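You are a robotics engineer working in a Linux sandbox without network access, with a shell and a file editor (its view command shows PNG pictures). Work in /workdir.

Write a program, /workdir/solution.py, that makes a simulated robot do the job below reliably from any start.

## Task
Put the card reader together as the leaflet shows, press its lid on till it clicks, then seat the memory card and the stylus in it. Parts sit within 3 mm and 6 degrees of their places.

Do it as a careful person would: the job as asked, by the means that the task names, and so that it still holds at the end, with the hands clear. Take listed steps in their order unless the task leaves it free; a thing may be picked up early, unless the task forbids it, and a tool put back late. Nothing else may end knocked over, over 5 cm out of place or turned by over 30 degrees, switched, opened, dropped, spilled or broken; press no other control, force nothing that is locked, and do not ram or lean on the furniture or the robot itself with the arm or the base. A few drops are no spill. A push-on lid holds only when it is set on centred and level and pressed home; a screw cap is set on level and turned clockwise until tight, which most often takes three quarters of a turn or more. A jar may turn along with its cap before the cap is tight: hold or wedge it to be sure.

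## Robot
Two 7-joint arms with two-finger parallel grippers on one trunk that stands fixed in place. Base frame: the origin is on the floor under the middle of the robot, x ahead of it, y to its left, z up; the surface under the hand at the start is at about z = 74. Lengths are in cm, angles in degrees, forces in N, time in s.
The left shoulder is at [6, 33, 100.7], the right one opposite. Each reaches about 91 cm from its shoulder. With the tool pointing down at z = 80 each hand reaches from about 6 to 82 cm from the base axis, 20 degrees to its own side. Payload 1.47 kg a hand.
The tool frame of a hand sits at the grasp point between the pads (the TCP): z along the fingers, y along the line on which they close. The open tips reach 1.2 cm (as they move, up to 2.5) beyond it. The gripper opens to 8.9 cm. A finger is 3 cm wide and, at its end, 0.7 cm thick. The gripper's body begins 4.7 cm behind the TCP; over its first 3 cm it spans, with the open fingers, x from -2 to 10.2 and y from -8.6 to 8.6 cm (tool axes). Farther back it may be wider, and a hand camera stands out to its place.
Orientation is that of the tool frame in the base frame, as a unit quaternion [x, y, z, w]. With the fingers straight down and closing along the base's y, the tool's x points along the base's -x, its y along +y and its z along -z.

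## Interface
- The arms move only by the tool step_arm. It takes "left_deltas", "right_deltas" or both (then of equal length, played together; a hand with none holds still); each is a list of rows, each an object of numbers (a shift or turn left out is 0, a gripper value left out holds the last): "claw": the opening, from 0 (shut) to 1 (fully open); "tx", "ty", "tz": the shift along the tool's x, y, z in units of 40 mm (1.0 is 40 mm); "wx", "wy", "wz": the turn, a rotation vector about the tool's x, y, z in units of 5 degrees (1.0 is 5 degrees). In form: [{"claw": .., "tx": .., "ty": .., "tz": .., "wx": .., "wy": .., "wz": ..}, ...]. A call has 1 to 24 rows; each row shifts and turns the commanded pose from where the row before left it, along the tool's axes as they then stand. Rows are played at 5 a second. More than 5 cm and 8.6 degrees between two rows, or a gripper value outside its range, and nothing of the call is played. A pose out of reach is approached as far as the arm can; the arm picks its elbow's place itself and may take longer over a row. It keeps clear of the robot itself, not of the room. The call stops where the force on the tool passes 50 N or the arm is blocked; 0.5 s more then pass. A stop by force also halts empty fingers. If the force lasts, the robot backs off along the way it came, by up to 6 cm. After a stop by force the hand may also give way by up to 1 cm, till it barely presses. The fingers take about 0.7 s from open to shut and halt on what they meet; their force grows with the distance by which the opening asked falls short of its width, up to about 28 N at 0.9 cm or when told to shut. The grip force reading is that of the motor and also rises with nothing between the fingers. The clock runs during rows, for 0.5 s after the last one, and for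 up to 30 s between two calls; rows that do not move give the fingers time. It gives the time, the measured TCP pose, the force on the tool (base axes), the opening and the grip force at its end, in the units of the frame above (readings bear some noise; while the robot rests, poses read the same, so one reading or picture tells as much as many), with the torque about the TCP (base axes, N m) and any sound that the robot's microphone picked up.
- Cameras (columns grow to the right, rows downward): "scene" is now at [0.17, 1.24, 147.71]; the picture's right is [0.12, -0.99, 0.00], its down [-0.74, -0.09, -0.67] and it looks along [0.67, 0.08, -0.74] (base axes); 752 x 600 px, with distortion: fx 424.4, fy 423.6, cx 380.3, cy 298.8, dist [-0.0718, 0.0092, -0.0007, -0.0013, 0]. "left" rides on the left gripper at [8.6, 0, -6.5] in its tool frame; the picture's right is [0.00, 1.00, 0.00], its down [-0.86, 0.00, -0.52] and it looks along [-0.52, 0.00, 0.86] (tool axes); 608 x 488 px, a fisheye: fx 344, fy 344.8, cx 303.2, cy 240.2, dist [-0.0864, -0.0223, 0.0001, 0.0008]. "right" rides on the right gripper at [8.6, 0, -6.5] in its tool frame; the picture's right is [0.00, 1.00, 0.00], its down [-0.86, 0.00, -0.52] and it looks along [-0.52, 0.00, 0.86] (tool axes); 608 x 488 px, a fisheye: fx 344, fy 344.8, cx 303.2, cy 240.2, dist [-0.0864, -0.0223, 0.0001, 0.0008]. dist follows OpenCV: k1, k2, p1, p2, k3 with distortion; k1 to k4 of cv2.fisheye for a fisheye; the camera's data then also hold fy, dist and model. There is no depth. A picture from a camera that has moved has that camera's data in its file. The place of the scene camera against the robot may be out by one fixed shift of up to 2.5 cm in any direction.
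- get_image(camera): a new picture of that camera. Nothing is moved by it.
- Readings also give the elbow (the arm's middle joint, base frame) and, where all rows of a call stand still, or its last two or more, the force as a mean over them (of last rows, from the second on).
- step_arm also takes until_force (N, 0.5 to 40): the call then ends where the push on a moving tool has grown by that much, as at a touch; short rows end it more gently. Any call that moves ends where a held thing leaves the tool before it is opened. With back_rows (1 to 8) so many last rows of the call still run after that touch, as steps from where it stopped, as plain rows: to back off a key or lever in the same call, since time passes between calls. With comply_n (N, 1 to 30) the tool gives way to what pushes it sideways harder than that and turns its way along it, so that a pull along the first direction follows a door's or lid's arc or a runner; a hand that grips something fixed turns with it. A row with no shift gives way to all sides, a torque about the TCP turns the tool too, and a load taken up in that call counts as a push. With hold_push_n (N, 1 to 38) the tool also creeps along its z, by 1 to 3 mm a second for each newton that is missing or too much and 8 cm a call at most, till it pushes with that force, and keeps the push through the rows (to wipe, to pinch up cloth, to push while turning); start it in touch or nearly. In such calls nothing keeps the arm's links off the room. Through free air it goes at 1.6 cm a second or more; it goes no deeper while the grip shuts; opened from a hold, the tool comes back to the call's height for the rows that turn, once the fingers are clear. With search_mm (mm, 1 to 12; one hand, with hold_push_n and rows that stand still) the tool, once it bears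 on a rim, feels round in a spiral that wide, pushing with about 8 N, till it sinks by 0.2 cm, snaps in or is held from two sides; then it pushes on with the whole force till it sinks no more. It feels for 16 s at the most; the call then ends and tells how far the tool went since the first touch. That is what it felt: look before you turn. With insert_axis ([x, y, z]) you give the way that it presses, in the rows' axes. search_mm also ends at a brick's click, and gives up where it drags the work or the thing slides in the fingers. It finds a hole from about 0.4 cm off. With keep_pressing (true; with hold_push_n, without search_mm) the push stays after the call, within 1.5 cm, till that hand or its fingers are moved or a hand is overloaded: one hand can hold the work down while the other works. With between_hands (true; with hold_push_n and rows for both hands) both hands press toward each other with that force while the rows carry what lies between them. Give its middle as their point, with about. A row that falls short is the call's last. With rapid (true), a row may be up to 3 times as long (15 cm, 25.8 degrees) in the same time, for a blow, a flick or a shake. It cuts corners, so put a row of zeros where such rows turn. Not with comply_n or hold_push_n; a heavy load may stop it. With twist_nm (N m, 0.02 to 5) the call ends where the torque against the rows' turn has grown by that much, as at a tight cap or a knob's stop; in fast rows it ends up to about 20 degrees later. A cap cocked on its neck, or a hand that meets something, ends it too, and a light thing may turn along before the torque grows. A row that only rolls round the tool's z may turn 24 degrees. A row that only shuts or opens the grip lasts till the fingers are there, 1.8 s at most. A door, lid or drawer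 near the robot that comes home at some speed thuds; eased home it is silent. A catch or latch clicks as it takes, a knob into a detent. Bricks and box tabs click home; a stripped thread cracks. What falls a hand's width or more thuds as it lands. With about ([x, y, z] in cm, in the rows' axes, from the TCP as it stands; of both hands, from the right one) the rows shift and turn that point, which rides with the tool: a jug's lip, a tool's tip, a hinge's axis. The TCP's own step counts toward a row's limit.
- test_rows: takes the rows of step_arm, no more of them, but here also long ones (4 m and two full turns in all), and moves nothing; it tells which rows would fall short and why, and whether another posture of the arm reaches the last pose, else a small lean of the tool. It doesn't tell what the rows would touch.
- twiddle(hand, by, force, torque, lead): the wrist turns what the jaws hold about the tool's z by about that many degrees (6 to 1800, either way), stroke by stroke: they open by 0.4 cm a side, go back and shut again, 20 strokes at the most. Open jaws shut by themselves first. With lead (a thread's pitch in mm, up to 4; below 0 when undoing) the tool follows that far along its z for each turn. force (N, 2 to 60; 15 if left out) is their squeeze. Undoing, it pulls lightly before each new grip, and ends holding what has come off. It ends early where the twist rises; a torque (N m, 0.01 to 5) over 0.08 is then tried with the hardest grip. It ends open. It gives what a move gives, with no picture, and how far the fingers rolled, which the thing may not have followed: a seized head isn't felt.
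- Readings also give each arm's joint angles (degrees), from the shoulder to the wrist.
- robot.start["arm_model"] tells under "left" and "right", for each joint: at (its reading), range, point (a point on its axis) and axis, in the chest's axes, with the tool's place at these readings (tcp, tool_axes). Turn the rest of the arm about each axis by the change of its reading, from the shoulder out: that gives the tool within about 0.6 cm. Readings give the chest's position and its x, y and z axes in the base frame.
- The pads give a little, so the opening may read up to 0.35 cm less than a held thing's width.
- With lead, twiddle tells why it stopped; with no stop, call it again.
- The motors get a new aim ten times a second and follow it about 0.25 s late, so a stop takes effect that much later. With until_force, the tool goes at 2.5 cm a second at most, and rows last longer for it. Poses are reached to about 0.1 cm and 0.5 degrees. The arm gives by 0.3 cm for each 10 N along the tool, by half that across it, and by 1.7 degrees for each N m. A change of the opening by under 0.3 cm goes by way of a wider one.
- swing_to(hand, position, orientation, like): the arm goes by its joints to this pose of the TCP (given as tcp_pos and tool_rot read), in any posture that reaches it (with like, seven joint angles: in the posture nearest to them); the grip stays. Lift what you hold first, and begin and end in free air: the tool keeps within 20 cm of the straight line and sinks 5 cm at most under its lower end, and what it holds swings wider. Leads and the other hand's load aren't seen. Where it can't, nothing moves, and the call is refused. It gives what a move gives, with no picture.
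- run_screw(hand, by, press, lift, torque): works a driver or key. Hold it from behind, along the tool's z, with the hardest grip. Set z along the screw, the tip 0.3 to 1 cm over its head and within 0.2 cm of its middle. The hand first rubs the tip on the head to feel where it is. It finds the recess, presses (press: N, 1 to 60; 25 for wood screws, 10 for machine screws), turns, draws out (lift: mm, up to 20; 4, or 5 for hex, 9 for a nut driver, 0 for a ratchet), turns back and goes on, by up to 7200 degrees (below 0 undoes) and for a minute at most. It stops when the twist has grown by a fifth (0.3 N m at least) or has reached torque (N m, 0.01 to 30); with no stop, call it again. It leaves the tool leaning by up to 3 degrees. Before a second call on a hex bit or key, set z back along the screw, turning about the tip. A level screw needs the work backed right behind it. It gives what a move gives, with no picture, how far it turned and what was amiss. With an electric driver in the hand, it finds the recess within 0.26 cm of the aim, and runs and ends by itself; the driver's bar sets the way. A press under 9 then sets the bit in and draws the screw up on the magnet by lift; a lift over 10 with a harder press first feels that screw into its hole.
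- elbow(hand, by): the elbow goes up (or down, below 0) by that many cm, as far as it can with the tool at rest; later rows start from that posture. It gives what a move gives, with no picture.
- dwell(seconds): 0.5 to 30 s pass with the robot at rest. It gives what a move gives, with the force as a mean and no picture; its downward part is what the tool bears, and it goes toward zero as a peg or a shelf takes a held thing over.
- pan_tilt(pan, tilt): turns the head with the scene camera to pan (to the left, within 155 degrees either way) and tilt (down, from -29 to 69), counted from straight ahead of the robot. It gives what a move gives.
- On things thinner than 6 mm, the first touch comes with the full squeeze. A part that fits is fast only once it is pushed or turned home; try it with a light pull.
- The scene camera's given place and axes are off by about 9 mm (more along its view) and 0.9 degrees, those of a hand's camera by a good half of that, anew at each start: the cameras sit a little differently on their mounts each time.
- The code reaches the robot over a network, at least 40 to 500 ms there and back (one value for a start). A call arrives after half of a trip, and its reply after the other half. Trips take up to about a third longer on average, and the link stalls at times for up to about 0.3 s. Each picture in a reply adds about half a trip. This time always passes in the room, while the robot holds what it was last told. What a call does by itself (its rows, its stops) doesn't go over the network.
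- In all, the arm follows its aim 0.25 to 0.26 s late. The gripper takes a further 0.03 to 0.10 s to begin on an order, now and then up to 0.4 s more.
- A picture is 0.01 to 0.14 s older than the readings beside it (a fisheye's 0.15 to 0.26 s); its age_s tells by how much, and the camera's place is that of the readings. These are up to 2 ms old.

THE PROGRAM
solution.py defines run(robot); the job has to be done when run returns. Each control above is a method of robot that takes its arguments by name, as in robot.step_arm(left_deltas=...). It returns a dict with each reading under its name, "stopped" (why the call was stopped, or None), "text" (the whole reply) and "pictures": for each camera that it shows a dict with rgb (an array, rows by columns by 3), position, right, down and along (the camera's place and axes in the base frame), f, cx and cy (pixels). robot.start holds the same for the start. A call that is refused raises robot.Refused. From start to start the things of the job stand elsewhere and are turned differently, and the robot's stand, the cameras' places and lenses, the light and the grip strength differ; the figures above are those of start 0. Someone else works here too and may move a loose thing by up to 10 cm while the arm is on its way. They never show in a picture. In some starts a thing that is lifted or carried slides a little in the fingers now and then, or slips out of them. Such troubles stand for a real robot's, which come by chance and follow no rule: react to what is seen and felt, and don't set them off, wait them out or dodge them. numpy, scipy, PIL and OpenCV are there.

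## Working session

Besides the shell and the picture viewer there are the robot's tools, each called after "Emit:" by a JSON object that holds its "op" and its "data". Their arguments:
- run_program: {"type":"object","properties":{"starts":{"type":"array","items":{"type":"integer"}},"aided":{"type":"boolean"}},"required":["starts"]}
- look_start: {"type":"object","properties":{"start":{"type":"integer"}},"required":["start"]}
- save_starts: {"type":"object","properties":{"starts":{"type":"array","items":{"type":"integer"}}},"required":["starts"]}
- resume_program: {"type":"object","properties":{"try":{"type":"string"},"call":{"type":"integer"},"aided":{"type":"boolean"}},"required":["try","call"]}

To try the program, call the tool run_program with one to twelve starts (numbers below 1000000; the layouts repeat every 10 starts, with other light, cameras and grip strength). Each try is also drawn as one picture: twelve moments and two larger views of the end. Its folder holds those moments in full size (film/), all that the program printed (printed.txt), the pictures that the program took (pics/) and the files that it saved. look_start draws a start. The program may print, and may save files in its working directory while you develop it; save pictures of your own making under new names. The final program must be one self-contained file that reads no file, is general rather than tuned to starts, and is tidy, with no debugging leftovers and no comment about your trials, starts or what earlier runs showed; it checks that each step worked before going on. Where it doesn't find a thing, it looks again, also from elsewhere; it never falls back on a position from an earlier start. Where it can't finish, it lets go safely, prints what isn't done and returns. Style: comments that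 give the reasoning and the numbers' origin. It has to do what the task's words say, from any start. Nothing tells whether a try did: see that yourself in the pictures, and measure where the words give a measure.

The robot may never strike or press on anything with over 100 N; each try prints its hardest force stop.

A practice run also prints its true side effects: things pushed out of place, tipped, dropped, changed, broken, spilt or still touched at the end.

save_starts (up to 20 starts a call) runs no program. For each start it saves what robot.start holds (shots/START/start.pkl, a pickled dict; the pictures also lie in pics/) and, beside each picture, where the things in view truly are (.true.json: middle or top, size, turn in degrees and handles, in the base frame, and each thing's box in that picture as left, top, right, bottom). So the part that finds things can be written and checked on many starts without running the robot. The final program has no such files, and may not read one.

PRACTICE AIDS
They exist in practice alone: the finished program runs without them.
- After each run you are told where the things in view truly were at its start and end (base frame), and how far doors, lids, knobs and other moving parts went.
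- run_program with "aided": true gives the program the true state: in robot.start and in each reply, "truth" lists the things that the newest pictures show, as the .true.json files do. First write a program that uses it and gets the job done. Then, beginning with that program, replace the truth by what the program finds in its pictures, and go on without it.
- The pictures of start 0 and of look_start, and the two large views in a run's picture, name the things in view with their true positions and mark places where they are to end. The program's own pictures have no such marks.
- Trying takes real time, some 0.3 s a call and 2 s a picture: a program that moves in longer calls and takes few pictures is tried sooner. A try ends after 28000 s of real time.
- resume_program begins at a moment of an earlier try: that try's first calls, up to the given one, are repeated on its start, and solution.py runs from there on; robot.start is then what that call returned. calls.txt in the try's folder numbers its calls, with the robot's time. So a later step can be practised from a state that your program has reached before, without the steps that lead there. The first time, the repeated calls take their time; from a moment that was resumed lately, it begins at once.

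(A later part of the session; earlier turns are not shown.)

```bash
cd /workdir; cat src/25_hand.py src/30_vision.py
```

```text
# ---------------------------------------------------------------------------
# The hand, in the tool's frame: the robot's description, and for the fingers
# what the hand's own camera shows of them.
# ---------------------------------------------------------------------------
DOWN = np.diag([-1.0, 1.0, -1.0])  # fingers down, camera toward the robot
FULL_OPENING = 8.88
PAD = 1.48  # half the width of a pad
FREE_SIGHT = ry(-19) @ UP  # from the camera to the middle of what the fingers leave of its picture


def tip_depth(opening):
    """How far the finger tips reach beyond the TCP: they swing on links 5.5 cm long."""
    return np.sqrt(5.5 ** 2 - (opening / 2 - 0.9) ** 2) - 2.95


def block(x0, x1, y0, y1, z0, z1):
    return prism(rect(x0, x1, min(y0, y1), max(y0, y1)), z0, z1, (0.1, 0.1, 0.1))


@functools.lru_cache(None)
def finger_shape(opening):
    """Plate, pad and rib of both fingers. They look 2.2 mm shorter than a touch shows them to be."""
    h, t = opening / 2, tip_depth(opening) - 0.22
    solids = []
    for s in (-1, 1):
        on_plate = pose([0, s * (h + 0.09), t - 1.82], np.eye(3)[[1, 2, 0]])
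        solids += [block(-1.52, 1.52, s * (h + 0.16), s * (h + 0.74), t - 3.55, t),
                   prism(oblong(3.72, 2 * PAD, 0.2), -0.07, 0.07, (0.1, 0.1, 0.1), place=on_plate),
                   block(-0.75, 0.75, s * (h + 0.74), s * (h + 1.42), t - 3.5, t - 0.96)]
    return Shape(solids)


@functools.lru_cache(None)
def knuckle_shape(opening):
    """Rough blocks round the links and the palm, which hide the bottom of the picture."""
    h, t = opening / 2, tip_depth(opening)
    return Shape([block(-1.9, 1.9, s * (h + 0.1), s * (h + 5), -7, t - 3.3) for s in (-1, 1)]
                 + [block(-2, 2, -7, 7, -8, -3.3)], 5)


def skin(x0, x1, y0, y1, z0, z1, spacing):
    """Points all over the outside of a block, and of its mirror image on the other finger."""
    ends = np.array([[x0, y0, z0], [x1, y1, z1]])
    steps = [np.linspace(a, b, int(np.ceil((b - a) / spacing)) + 1) for a, b in ends.T]
    points = np.stack(np.meshgrid(*steps), -1).reshape(-1, 3)
    points = points[(points[:, None] == ends).any((1, 2))]
    return np.vstack([points, points * [1, -1, 1]])


@functools.lru_cache(None)
def hand_points(width, opening):
    """Points on the fingers, their links and the hand's body, between two openings."""
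    shut, wide = width / 2, opening / 2
    t = max(tip_depth(width), tip_depth(opening))
    tips = np.vstack([skin(-1.52, 1.52, shut, wide + 0.74, t - 0.01, t, 0.3),
                      skin(-0.75, 0.75, wide + 0.9, wide + 1.42, t - 0.97, t - 0.96, 0.3)]
                     + [skin(x, x, shut, wide + 0.74, t - 3.6, t, 0.35) for x in (-1.52, 1.52)])
    links = np.vstack([skin(-1.3, 1.3, shut + 0.5, wide + 2.0, t - 5.3, t - 3.9, 0.7),
                       skin(-1.3, 1.3, wide + 2.0, wide + 3.4, t - 6.7, t - 5.3, 0.7)])
    body = np.vstack([skin(-1.5, 1.5, 0.7, max(wide + 3.7, 5.0), -8, -5.2, 1.4),  # palm
                      skin(2, 10.2, 0.6, 1.8, -11, -4.7, 1.4),  # camera
                      skin(-3.8, 3.8, 0.7, 5.5, -14, -7.7, 1.6),  # housing
                      skin(-4.5, 4.5, 1.5, 4.5, -29, -14, 3.0)])  # wrist
    return np.unique(tips, axis=0), links, body


# ---------------------------------------------------------------------------
# Pictures
# ---------------------------------------------------------------------------
def tones(rgb):
    """Lightness and two colour shares. Shade changes the first alone, and contrasts not at all."""
    r, g, b = np.moveaxis(rgb, -1, 0)
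    light = (r + g + b) / 3 + 0.12  # the addend keeps the grain in black from being blown up
    return np.stack([0.8 * np.log(light), (r - g) / light, ((r + g) / 2 - b) / light], -1)


class Mount:
    """How a camera really sits, against the place and axes that its pictures give."""

    def __init__(self, error=np.eye(4), shift=1.1, turn=1.2):
        # Before any picture, it may be out by twice what the robot's description says.
        self.error = error.copy()
        self.certainty = np.diag(1 / np.repeat([shift, np.radians(turn)], 3) ** 2)


class View:
    """One picture with its camera. Colours are taken as shares of the table's."""

    def __init__(self, picture, mount, hand=()):
        self.mount, self.hand = mount, list(hand)
        axes = np.array([picture['right'], picture['down'], picture['along']]).T
        self.given = pose(picture['position'], Rotation.from_matrix(axes).as_matrix())
        self.focal = np.array([picture['f'], picture.get('fy', picture['f'])])
        self.middle = np.array([picture['cx'], picture['cy']])
        self.dist, self.fisheye = picture['dist'], picture['model'] == 'fisheye'
        self.rgb = picture['rgb']
        self.size = np.array(self.rgb.shape[1::-1])
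        h, w = self.rgb.shape[:2]
        table = np.median(self.rgb[h // 12:h * 5 // 8:3, w // 6:w * 5 // 6:3], axis=(0, 1))
        self.show(self.rgb / np.maximum(table, 20))

    def show(self, image):
        self.image = image.astype(np.float32)
        self.tones = tones(cv2.GaussianBlur(self.image, (0, 0), 0.7))

    @property
    def camera(self):
        return self.given @ self.mount.error

    def pixels(self, q):
        """Pixels of points in the camera's frame."""
        k = self.dist
        r = np.hypot(q[..., 0], q[..., 1]) + 1e-9
        if self.fisheye:
            a = np.minimum(np.arctan2(r, q[..., 2]), 1.35)  # the polynomial folds back beyond
            a2 = a * a
            scale = a * (1 + a2 * (k[0] + a2 * (k[1] + a2 * (k[2] + a2 * k[3])))) / r
        else:
            z = np.maximum(q[..., 2], r / 1.6)
            a2 = (r / z) ** 2
            scale = (1 + a2 * (k[0] + a2 * k[1])) / z
        return q[..., :2] * scale[..., None] * self.focal + self.middle

    def project(self, points):
        return self.pixels(apply(inverse(self.camera), points))

    def rays(self, uv):
        """Unit rays through pixels, in the base frame."""
        flat = (np.asarray(uv, float) - self.middle) / self.focal
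        a = np.linspace(0, 1.2 if self.fisheye else 1.0, 600)
        along = self.pixels(np.stack([np.sin(a), 0 * a, np.cos(a)], 1))[:, 0]
        a = np.interp(norm(flat, -1), (along - self.middle[0]) / self.focal[0], a)[..., None]
        return np.concatenate([unit(flat) * np.sin(a), np.cos(a)], -1) @ self.camera[:3, :3].T

    def on_level(self, uv, z):
        rays, eye = self.rays(uv), self.camera[:3, 3]
        return eye + rays * ((z - eye[2]) / np.minimum(rays[..., 2:], -0.05))

    def inside(self, uv, border=3):
        ok = ((uv > border) & (uv < self.size - 1 - border)).all(-1)
        if self.fisheye:  # its round field ends 0.9 focal lengths from the middle
            ok &= norm(uv - self.middle, -1) < 0.9 * self.focal[0] - border
        return ok

    def sample(self, uv, image=None):
        uv = uv.astype(np.float32)
        return cv2.remap(self.image if image is None else image, uv[..., 0], uv[..., 1],
                         cv2.INTER_LINEAR, borderMode=cv2.BORDER_REPLICATE)


def look_through(view, scene, rays):
    """Depth, expected colour and index of the (shape, pose) in the scene that each ray meets."""
    eye = view.camera[:3, 3]
    depth, which = np.full(len(rays), np.inf), np.full(len(rays), -1)
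    colour = np.ones((len(rays), 3))
    for index, (shape, p) in enumerate(scene):
        to = apply(p, shape.centre) - eye
        near = np.flatnonzero(to @ to - (rays @ to) ** 2 < shape.radius ** 2)
        if len(near):
            d, n, c = shape.cast(apply(inverse(p), eye), rays[near] @ p[:3, :3])
            first = d < depth[near]
            # Light comes from above: upright faces show 0.6 of a top's brightness.
            shade = 0.6 + 0.4 * np.maximum(n[first] @ p[2, :3], -0.3)
            near = near[first]
            depth[near], which[near], colour[near] = d[first], index, c[first] * shade[:, None]
    return depth, np.maximum(colour, 0.17), which  # with stray light, nothing looks darker


class Outline:
    """The edge points of a shape that a view should show, with the contrast across them."""

    def __init__(self, view, shape, p, others=(), most=600):
        eye = apply(inverse(p), view.camera[:3, 3])
        facing = np.einsum('nij,nj->ni', shape.faces, eye - shape.points) > 0
        rim = facing[:, 0] != facing[:, 1]
        keep = np.flatnonzero(np.where(shape.hollow, shape.crease,
                                       rim | shape.crease & facing[:, 0]))
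        keep = keep[::1 + len(keep) // (2 * most)]
        world = apply(p, shape.points[keep])
        uv = view.project(world)
        along = view.project(world + 0.02 * shape.tangents[keep] @ p[:3, :3].T) - uv
        across = unit(along[:, ::-1] * [1, -1])
        rays = view.rays(np.concatenate([uv - 0.9 * across, uv + 0.9 * across, uv]))
        depth, colour, which = look_through(view, [(shape, p)] + list(others) + view.hand, rays)
        n = len(keep)
        distance = norm(world - view.camera[:3, 3], 1)
        seen = (depth[2 * n:] > distance - 0.06) & view.inside(uv)
        seen &= (which[:n] == 0) | (which[n:2 * n] == 0)
        seen &= np.abs(depth[:2 * n].reshape(2, n) - distance).min(0) < 0.04 * distance
        # A finger may lie behind an edge, but where it covers a part its model is too rough.
        seen &= ((which <= len(others)) | (depth > np.tile(distance, 3))).reshape(3, n).all(0)
        contrast = tones(colour[n:2 * n]) - tones(colour[:n])
        # A colour that is not a number stands for bare metal, which may be light or dark.
        seen &= ~(norm(contrast, 1) < 0.09)
        seen &= ~np.isnan(colour[:2 * n, 0]).reshape(2, n).all(0) | shape.crease[keep]
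        # Where the colours differ, they tell more than lightness, which shadows can reverse.
        coloured = norm(contrast[:, 1:], 1) > 0.25
        contrast[coloured, 0] *= 0.3
        self.view, self.index = view, keep[seen]
        self.points, self.across = shape.points[self.index], across[seen]
        self.metal = np.isnan(contrast[seen, 0])
        self.expected = np.where(self.metal, 0.45, norm(contrast[seen], 1))
        self.direction = unit(np.nan_to_num(contrast[seen]))

    def response(self, step):
        """How much of the change in tone across each edge point (last axis but one) is as expected."""
        return np.where(self.metal, norm(step, -1), (step * self.direction).sum(-1))

    def match(self, p, reach):
        """Looks across each edge point for the picture's edge: offsets in pixels and weights."""
        if not len(self.points):
            return np.zeros(0), np.zeros(0)
        steps = np.arange(-np.ceil(2 * reach) - 5, np.ceil(2 * reach) + 6) / 2
        uv = self.view.project(apply(p, self.points))
        line = uv + steps[:, None, None] * self.across
        along = self.across[:, ::-1] * [1, -1]
        profile = sum(self.view.sample(line + k * along) for k in (-1, 0, 1)) / 3
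        tone, rise, steps = tones(profile), profile[4:] - profile[:-4], steps[2:-2]
        response = self.response(tone[4:] - tone[:-4])
        # Grain gives steps of up to about 0.025; a real edge shows at least 0.3 of the expected one.
        grain = 0.025 / (profile[2:-2].mean(-1) + 0.12)
        strength = np.clip((response - grain) / (0.06 + 0.3 * self.expected), 0, 1)
        strength[1:-1] *= (response[1:-1] >= response[:-2]) & (response[1:-1] > response[2:])
        merit = strength * (response + 0.3) * np.exp(-0.5 * (steps[:, None] / reach) ** 2)
        best, each = merit[2:-2].argmax(0) + 2, np.arange(len(uv))
        # Tones draw an edge toward its dark side, so its exact place is taken from plain colours.
        around = (rise[best + np.arange(-2, 3)[:, None], each] * rise[best, each]).sum(-1)
        peak = around[1:-1].argmax(0)
        a, b, c = (around[peak + k, each] for k in range(3))
        shift = peak - 1 + np.clip(0.5 * (a - c) / np.minimum(a - 2 * b + c, -1e-6), -1, 1)
        strength = strength[best, each]
        return np.where(strength > 0, steps[best] + shift / 2, 0), strength * self.view.inside(uv)


def nudged(p, step, about):
    """A pose after a small shift and turn (radians) about a point."""
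    turn = spin(np.degrees(step[3:]))
    return pose(about + turn @ (p[:3, 3] - about) + step[:3], turn @ p[:3, :3])


class Guess:
    """A thing's pose while it is being fitted, and how far it may be from the first guess.

    slack: shifts (cm) and turns (degrees) along the axes of frame (default: the base's).
    """

    def __init__(self, shape, p, slack, frame=None):
        self.shape, self.pose = shape, p.copy()
        frame = np.kron(np.eye(2), np.eye(3) if frame is None else frame)
        spread = np.r_[slack[:3], np.radians(slack[3:])]
        self.certainty = frame @ np.diag(1 / spread ** 2) @ frame.T
        self.moved = np.zeros(6)
        self.agreement, self.in_sight = 0.0, 0

    @property
    def centre(self):
        return apply(self.pose, self.shape.centre)


def fit(guesses, views, reaches=(8, 4, 2, 1.5), others=(), mounts=(), most=600):
    """Moves the guesses, and the mounts named, till their edges lie on those of the pictures.

    Gauss-Newton on the distances across the edges, with a search that narrows from
    round to round. Leaves in each guess the share of its edge points that were found,
    and returns how certain all the unknowns are (the inverse of their covariance).
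    """
    mounts = list(mounts)
    size = 6 * (len(guesses) + len(mounts))
    moved = [g.moved for g in guesses] + [np.zeros(6) for _ in mounts]
    for reach in reaches:
        outlines = [(i, Outline(v, g.shape, g.pose, most=most, others=list(others) + [
            (h.shape, h.pose) for h in guesses if h is not g]))
            for i, g in enumerate(guesses) for v in views
            if v.inside(v.project(g.centre), -40)]
        for _ in range(3):
            normal, pull = np.zeros((size, size)), np.zeros(size)
            for k, item in enumerate(guesses + mounts):
                normal[6 * k:6 * k + 6, 6 * k:6 * k + 6] = item.certainty
                pull[6 * k:6 * k + 6] = -item.certainty @ moved[k]
            tally = np.zeros((len(guesses), 2))
            for i, outline in outlines:
                view, guess = outline.view, guesses[i]
                offset, weight = outline.match(guess.pose, reach)
                if not len(offset):
                    continue
                tally[i] += (np.minimum(2 * weight, 1) * (np.abs(offset) < 1)).sum(), len(offset)
                # Errors along one edge go together, so a point counts as 2 pixels of noise.
                weight = weight / (1 + (offset / (0.35 * reach)) ** 2) / max(2.0, reach) ** 2
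                world = apply(guess.pose, outline.points)
                q = apply(inverse(view.camera), world)
                uv = view.pixels(q)
                slope = np.stack([((view.pixels(q + 1e-4 * e) - uv) * outline.across).sum(1)
                                  for e in np.eye(3)], 1) / 1e-4
                in_base = slope @ view.camera[:3, :3].T
                rows = np.c_[in_base, np.cross(world - guess.centre, in_base)]
                columns = np.arange(6) + 6 * i
                if view.mount in mounts:
                    rows = np.c_[rows, -slope, -np.cross(q, slope)]
                    first = 6 * (len(guesses) + mounts.index(view.mount))
                    columns = np.r_[columns, np.arange(6) + first]
                normal[np.ix_(columns, columns)] += rows.T @ (rows * weight[:, None])
                pull[columns] += rows.T @ (weight * offset)
            steps = np.linalg.solve(normal, pull).reshape(-1, 6)
            for total, step in zip(moved, steps):
                total += step
            for guess, step in zip(guesses, steps):
                guess.pose = nudged(guess.pose, step, guess.centre)
            for mount, step in zip(mounts, steps[len(guesses):]):
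                mount.error = mount.error @ pose(step[:3], spin(np.degrees(step[3:])))
    for guess, (found, expected) in zip(guesses, tally):
        guess.agreement, guess.in_sight = found / max(expected, 1), expected
    return normal
```

```bash
cd /workdir; cat src/35_finding.py
```

```text
# ---------------------------------------------------------------------------
# Finding things: blobs of the right colour say where, edges say how it lies.
# ---------------------------------------------------------------------------
FLAT = [3, 3, 0.01, 0.01, 0.01, 20]  # slack of a thing that rests on the table
ROUND = ('sleeve', 'button', 'pipe')
REVERSIBLE = ('sleeve', 'pipe')  # both ends are alike
HOLDERS = ('stand', 'rack', 'cradle', 'card holder')

# Hue (degrees), saturation and brightness against the table, with a margin round
# what the parts show in light and shade.
LOOKS = {
    'battery': ((195, 240), (0.28, 1), (0.3, 9)),
    'board': ((95, 145), (0.17, 1), (0.3, 1.3)),
    'pipe': ((136, 165), (0.2, 1), (0.4, 9)),
    'button': ((-15, 9), (0.42, 1), (0.4, 9)),
    'sleeve': ((29, 60), (0.25, 1), (0.3, 9)),
    'card': ((31, 60), (0.3, 1), (0.4, 9)),
    'stylus': ((-60, 300), (0, 0.45), (0, 0.42)),
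    'lid': ((-60, 300), (0, 0.16), (1.27, 9)),
    'shell': ((-60, 300), (0, 0.2), (0.3, 0.8)),
    **dict.fromkeys(HOLDERS, ((9, 28), (0.3, 1), (0.25, 9))),
}

# The ways a thing can come to rest on the table, the likeliest first.
RESTS = {name: [np.eye(3)] for name in SHAPES}
RESTS.update({name: [np.eye(3), ry(90)] for name in ROUND})
RESTS['button'] += [rx(180)]
RESTS['battery'] += [rx(90), ry(90), rx(180)]
RESTS['card'] = [rx(-90), rx(90)]
RESTS['stylus'] = [rx(90), rx(180), rx(-90)]
# Turns that leave a part the same, as far as the leaflet shows.
SYMMETRIES = {name: [np.eye(4)] for name in SHAPES}
SYMMETRIES.update({name: [pose(rot=rz(a)) for a in range(0, 360, 15)] for name in ROUND})
SYMMETRIES['battery'] = [np.eye(4), pose(rot=rz(180))]
# Ways to stand that need something to lean on.
PROPPED = {'card': [np.eye(3)], 'stylus': [np.eye(3)] + [rx(90) @ rz(a) for a in (45, 90, 135)]}


def resting(name, rot, xy):
    """The pose in which a thing, so turned, rests on the table with its middle at xy."""
    shape = SHAPES[name]
    centre = rot @ shape.centre
    return pose([xy[0] - centre[0], xy[1] - centre[1], TABLE - (shape.corners @ rot[2]).min()], rot)


def centre_of(name, p):
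    return apply(p, SHAPES[name].centre)


def end_over_end(name, p):
    return p @ pose(2 * SHAPES[name].centre, rx(180))


def laid_flat(name, p):
    """The pose at rest on the table that is within the error of measurement of p, or None."""
    rot, centre = p[:3, :3], centre_of(name, p)
    if name in ROUND and abs(rot[2, 2]) < 0.5:  # on its side, any side is as good as another
        rot = rot @ rz(heading(-rot[2]))
    for rest, turn in itertools.product(RESTS[name], SYMMETRIES[name]):
        top = rot @ turn[:3, :3] @ rest[2]
        flat = resting(name, least_turn(top, UP) @ rot, centre)
        tolerance = max(6, 18 / SHAPES[name].radius)  # for small things, 3 mm at their ends
        if angle_between(top, UP) < tolerance and centre[2] - centre_of(name, flat)[2] < 0.3:
            return flat
    return None


def scene_of(things, without=()):
    return [(SHAPES[name], p) for name, p in things.items() if name not in without]


def within_work_area(points):
    """Ahead of the robot, and not much beyond the reach of its hands."""
    x, y = points[..., 0], points[..., 1]
    return (x > 25) & (np.abs(y) < 58) & (np.hypot(x, y) < 95)


def grid(reach_x, reach_y, step):
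    x, y = (np.arange(-round(r / step), round(r / step) + 1) * step for r in (reach_x, reach_y))
    return np.stack(np.meshgrid(x, y, [0.0]), -1).reshape(-1, 3)


def shift_scores(view, shape, p, shifts, others=(), gap=2.0):
    """For each shift of a pose, the share of the shape's edges that the picture bears out."""
    outline = Outline(view, shape, p, others, most=110)
    if len(outline.points) < 10:
        return np.zeros(len(shifts))
    uv = view.project(apply(p, outline.points) + shifts[:, None])
    step = (view.sample(uv + gap * outline.across, view.tones)
            - view.sample(uv - gap * outline.across, view.tones))
    share = outline.response(step) / (0.1 + 0.5 * outline.expected)
    return (np.clip(share, -0.3, 1) * view.inside(uv)).mean(1)


def best_pose(views, shape, poses, shifts, others=(), gap=2.0, toll=0.0):
    """The best score among all these poses and shifts, and that pose.

    toll is taken off the score for each cm from the first pose, which wins a near tie so.
    """
    best = (-np.inf, None)
    for p in poses:
        scores = np.mean([shift_scores(v, shape, p, shifts, others, gap) for v in views], 0)
        swing = norm(apply(p, shape.corners) - apply(poses[0], shape.corners), 1).max()
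        scores -= toll * (norm(shifts, 1) + swing)
        if scores.max() > best[0]:
            best = (scores.max(), shifted(p, shifts[scores.argmax()]))
    return best


def blobs(view, name, things):
    """Patches of a thing's colour that no known thing explains: place and area (cm2) of each."""
    hue, saturation, value = cv2.split(cv2.cvtColor(cv2.blur(view.image, (2, 2)), cv2.COLOR_RGB2HSV))
    if name == 'shell':  # grey on grey: it is only darker than the table right beside it
        around = cv2.medianBlur(np.clip(100 * value, 1, 255).astype(np.uint8), 121)
        value = 100 * value / around
    mask = np.ones(hue.shape, bool)
    for channel, (low, high) in zip(((hue + 60) % 360 - 60, saturation, value), LOOKS[name]):
        mask &= (channel >= low) & (channel <= high)
    uv = np.argwhere(mask)[:, ::-1].astype(float)
    uv = uv[view.inside(uv, 8)]
    uv = uv[within_work_area(view.on_level(uv, TABLE + 1))]
    known = [n for n in things if n != name]
    _, expected, which = look_through(view, scene_of(things, [name]) + view.hand, view.rays(uv))
    fresh = which < 0
    if name not in HOLDERS + ('shell',):
        # A part may lie in front of a known thing, where the colour is more like the part's.
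        seen = view.tones[uv[:, 1].astype(int), uv[:, 0].astype(int)]
        own = tones(0.8 * np.array(SHAPES[name].solids[-(name == 'stylus')].colour))
        odd = [norm((seen - tone) * [0.5, 1, 1], 1) for tone in (own, np.nan_to_num(tones(expected)))]
        fresh |= (odd[0] < odd[1]) & np.isin(which, [i for i, n in enumerate(known) if n != 'leaflet'])
    u, v = uv[fresh].astype(int).T
    mask = np.zeros(hue.shape, np.uint8)
    mask[v, u] = 1
    mask = cv2.morphologyEx(mask, cv2.MORPH_CLOSE, np.ones((9, 9) if name == 'shell' else (3, 3)))
    mask = cv2.morphologyEx(mask, cv2.MORPH_OPEN, np.ones((5, 5) if name == 'stylus' else (3, 3)))
    _, _, stats, middles = cv2.connectedComponentsWithStats(mask)
    found = []
    for area, uv in zip(stats[1:, cv2.CC_STAT_AREA], middles[1:]):
        at = view.on_level(uv, TABLE + 1)
        found.append((uv, area * (norm(at - view.camera[:3, 3]) / view.focal[0]) ** 2))
    return found


def sharpest(views, point, things, name, count=3):
    """The views that see a point from nearest, with nothing but low things in the way."""
    def distance(view):
        to = point - view.camera[:3, 3]
        around = unit(to + grid(1, 1, 1) * min(SHAPES[name].radius, 3))
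        tall = [(SHAPES[n], p) for n, p in things.items() if n in ('leaflet', 'stand') and n != name]
        hidden = look_through(view, tall + view.hand, around)[0] < norm(to) - 1
        hidden |= ~view.inside(view.project(view.camera[:3, 3] + around), 10)
        return norm(to) * (1 + 2 * hidden.mean()) if hidden.mean() < 0.7 else np.inf

    ranked = sorted((distance(v), i) for i, v in enumerate(views))
    return [views[i] for d, i in ranked[:count] if d < 1.8 * ranked[0][0]]


def measure(name, p, views, things, reaches=(5, 3, 2, 1.5)):
    """Fits a thing freely; if it turns out to rest on the table, again as resting on it."""
    shape, others = SHAPES[name], scene_of(things, [name])
    guess = Guess(shape, p, [1, 1, 0.5, 8, 8, 10] if len(views) > 1 else [1, 1, 0.1, 2, 2, 10])
    fit([guess], views, reaches, others)
    if laid_flat(name, guess.pose) is not None:
        flat = Guess(shape, laid_flat(name, guess.pose), FLAT)
        fit([flat], views, reaches[1:], others)
        if flat.agreement > 0.85 * guess.agreement or flat.centre[2] > guess.centre[2] + 0.1:
            guess = flat
    return guess


def right_way_round(name, p, views, others):
    """Of two poses with the same outline, the one that the marks on the part bear out."""
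    if name in REVERSIBLE:
        return p if p[2, 2] >= 0 else end_over_end(name, p)
    test = {'battery': with_print_on_top, 'button': with_bore_at_foot, 'card': with_label_in_front,
            'stylus': with_screws_behind}
    return test[name](p, views, others) if name in test else p


def in_plain_sight(view, points, others):
    """Which of these points nothing hides from a view, apart from the thing that they are on."""
    to = points - view.camera[:3, 3]
    clear = look_through(view, others + view.hand, unit(to))[0] > norm(to, 1)
    return clear & view.inside(view.project(points))


def with_print_on_top(p, views, others):
    """The battery's pose, turned over unless the pictures bear out its white print on top."""
    vote, other = 0.0, end_over_end('battery', p)
    for view, (q, sign) in itertools.product(views, ((p, 1), (other, -1))):
        face = apply(q, grid(0.6, 0.9, 0.06) + 1.8 * UP)
        facing = unit(view.camera[:3, 3] - face.mean(0)) @ q[:3, 2]
        if facing > 0.35 and in_plain_sight(view, face[::26], others).all():
            yellow = view.sample(view.project(face)[None], view.tones)[..., 2]
            vote += sign * facing * (np.percentile(yellow, 95) - np.median(yellow) - 0.1)
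    return p if vote >= 0 else other


def with_screws_behind(p, views, others):
    """The stylus's pose, turned round if the two screws in its head show on the other face."""
    x, z = np.meshgrid(np.linspace(-1, 1, 41), np.linspace(5.75, 6.75, 21))
    screws = np.hypot(np.abs(x) - 0.7, z - 6.45) < 0.24
    vote = 0.0
    for view, side in itertools.product(views, (1, -1)):
        face = apply(p, np.stack([x, np.full_like(x, side), z], -1))
        to = view.camera[:3, 3] - face[10, 20]
        facing = side * unit(to) @ p[:3, 1]
        if facing > 0.6 and norm(to) < 27 and in_plain_sight(view, face[::5, ::5].reshape(-1, 3), others).all():
            light = np.log(view.sample(view.project(face)).mean(-1) + 0.05)
            light -= np.median(light, 0)  # takes out the seam, which runs up the face
            marks = (cv2.GaussianBlur(light, (0, 0), 1) - cv2.GaussianBlur(light, (0, 0), 4)) ** 2
            # Screws stand out against the rest of the face by a factor of 3 to 9, grain by under 2.
            ratio = np.sqrt(marks[screws].mean() / (np.median(marks) + 1e-4))
            vote += side * facing * np.log(ratio / 2.1)
    return p if vote > -0.3 else p @ pose(rot=rz(180))


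def with_bore_at_foot(p, views, others):
    """The button's pose, reversed if its bore, or the seam 5.5 mm from that end, shows at the other."""
    def unevenness(q):
        end = apply(q, grid(0.27, 0.27, 0.045) + 2.2 * UP)
        light = [view.sample(view.project(end)[None])[..., 0] for view in views
                 if unit(view.camera[:3, 3] - q[:3, 3]) @ q[:3, 2] > 0.5
                 and in_plain_sight(view, end[::6], others).all()]
        return min((patch.std() / patch.mean() for patch in light), default=0)

    def seam(q):
        strength = []
        for view in views:
            eye = apply(inverse(q), view.camera[:3, 3])
            around = np.radians(heading(eye) + np.linspace(-45, 45, 19))
            z, around = np.meshgrid(np.linspace(0.3, 0.8, 21), around, indexing='ij')
            points = apply(q, np.stack([0.64 * np.cos(around), 0.64 * np.sin(around), z], -1))
            seen = in_plain_sight(view, points[10], others)
            if seen.mean() > 0.5:
                light = view.sample(view.project(points))[:, seen, 0]
                # A line 1 mm darker or lighter than both its sides, within 1.5 mm of its place.
                ridge = 2 * light[4:-4] - light[:-8] - light[8:]
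                strength.append(np.abs(ridge / light[4:-4]).mean(1).max() / norm(eye))
        return sum(strength)

    other = end_over_end('button', p)
    if abs(p[2, 2]) < 0.7:
        return other if seam(other) > 1.1 * seam(p) else p
    upright, upside_down = sorted((p, other), key=lambda q: -q[2, 2])
    # The plain end is even within 3 %; with the bore in it, it varies by about 10 %.
    return upside_down if unevenness(upright) > 0.065 else upright


def with_label_in_front(p, views, others):
    """The card's pose, turned round if its label shows on the other face."""
    label = apply(p, grid(0.8, 0.4, 0.2) @ rx(90).T + [0, 0, 2.5])
    vote = 0.0
    for view in views:
        uv, seen = view.project(label), in_plain_sight(view, label, others)
        facing = unit(label.mean(0) - view.camera[:3, 3]) @ p[:3, 1]
        if abs(facing) > 0.2 and seen.mean() > 0.5:
            # The share of yellow is about 0.7 on the bare card and 0.1 on the label.
            vote += facing * (0.4 - np.median(view.sample(uv[seen][None], view.tones)[..., 2]))
    return p if vote >= 0 else p @ pose(rot=rz(180))


def identify(name, view, uv, views, things):
    """The best fit of a thing to a blob, over all the ways in which it may lie there."""
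    shape, others = SHAPES[name], scene_of(things, [name])
    eye = view.camera[:3, 3]
    views = sharpest(views, view.on_level(uv, TABLE + 1), things, name)
    leeway = 0.25 + 0.35 * shape.radius
    starts = []
    # Of two rests with the same outline, one will do: the marks tell them apart afterwards.
    for rest in RESTS[name][:{'stylus': 2, 'battery': 3, 'button': 2, 'card': 1}.get(name)] + PROPPED.get(name, []):
        # Turn in steps that move the thing's ends by half a centimetre.
        yaws = np.arange(0, 360, min(30, np.degrees(0.5 / shape.radius)))
        if name in HOLDERS or name == 'battery' or name in ROUND:
            yaws = yaws[yaws < (1 if name in ROUND and abs(rest[2, 2]) > 0.5 else 180)]
        # The stylus's blob is its head.
        mark = [0, 0, 5.7] if name == 'stylus' else shape.centre
        poses = [resting(name, rz(yaw) @ rest, [0, 0]) for yaw in yaws]
        poses = [shifted(p, view.on_level(uv, apply(p, mark)[2]) - apply(p, mark)) for p in poses]
        starts.append(best_pose([view], shape, poses, grid(leeway, leeway, 0.22), others))
    fits = []
    for score, p in starts:
        if score < 0.75 * max(s for s, _ in starts) or not views:
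            continue
        if name not in HOLDERS:
            # It may lie on something: try it higher up along the line of sight, and tipped.
            ray = eye - centre_of(name, p)
            p = best_pose(views, shape, [p], np.arange(0, 4, 0.15)[:, None] * ray / ray[2], others)[1]
            p = climb(name, p, views, others)
        fits.append(measure(name, p, views, things))
    best = max(fits, key=lambda g: g.agreement, default=None)
    if best:
        best.pose = right_way_round(name, best.pose, views, others)
    return best


def climb(name, p, views, others):
    """Tips and shifts a pose step by step, for as long as the pictures bear it out better."""
    turns = np.radians(np.vstack([grid(11, 11, 11), 11 * UP, -11 * UP]))
    nearby = np.vstack([grid(0.4, 0.4, 0.2) + [0, 0, z] for z in (-0.25, 0, 0.25, 0.5)])
    best = -np.inf
    for _ in range(5):
        score, q = best_pose(views, SHAPES[name], [nudged(p, np.r_[0, 0, 0, turn], centre_of(name, p))
                                                   for turn in turns], nearby, others)
        if score < best + 0.01:
            break
        best, p = score, q
    return p


# Area in cm2 of each thing's blob as the hands see it from above and aslant.
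AREAS = {'battery': 8, 'board': 14, 'pipe': 2.3, 'button': 3, 'sleeve': 2.6, 'card': 3, 'stylus': 7,
         'lid': 55, 'shell': 45, 'stand': 30, 'rack': 28, 'card holder': 10, 'cradle': 15}


def find(name, views, things):
    """Looks for a thing all over these views. Returns its best fit, or None."""
    if name == 'card' and 'card holder' in things:  # the likeliest place first
        p = with_label_in_front(raised(things['card holder'], 0.4), views, scene_of(things, [name]))
        near = sharpest(views, centre_of(name, p), things, name)
        guess = measure(name, p, near, things) if near else None
        if guess and guess.agreement > 0.52:
            return guess
    leads = []
    for view in views:
        for uv, area in blobs(view, name, things):
            odd = abs(np.log(area / AREAS[name]))
            if odd < 1.5:
                distance = norm(view.on_level(uv, TABLE + 1) - view.camera[:3, 3])
                leads.append((odd + distance / 20, view, uv))
    fits, tried = [], []
    for _, view, uv in sorted(leads, key=lambda lead: lead[0]):
        at = view.on_level(uv, TABLE + 1)
        if len(tried) < 6 and sum(norm(at - other) < 3 for other in tried) < 2:
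            tried.append(at)
            guess = identify(name, view, uv, views, things)
            if guess is not None and guess.agreement > 0.4:
                fits.append(guess)
                if guess.agreement > (0.7 if name in ROUND else 0.52):
                    break
    return max(fits, key=lambda g: g.agreement, default=None)


def find_leaflet(view):
    """The leaflet's pose from the scene picture; it stands behind the parts, facing the robot."""
    poses = [pose([80, 0, TABLE], rz(yaw)) for yaw in range(-146, -30, 4)]
    score, p = best_pose([view], SHAPES['leaflet'], poses, grid(30, 45, 1.5), gap=5)
    return p if score > 0.3 else None


def refine_leaflet(p, views):
    """The scene camera's place may be 2.5 cm out; the hands' pictures tell better."""
    shape = SHAPES['leaflet']
    turns = [p @ pose(rot=rz(a)) for a in (0, -2, 2, -4, 4, -6, 6)]
    guess = Guess(shape, best_pose(views, shape, turns, grid(5, 5, 0.4), gap=4, toll=0.005)[1], FLAT)
    fit([guess], views, (10, 6, 3))
    return guess.pose
```

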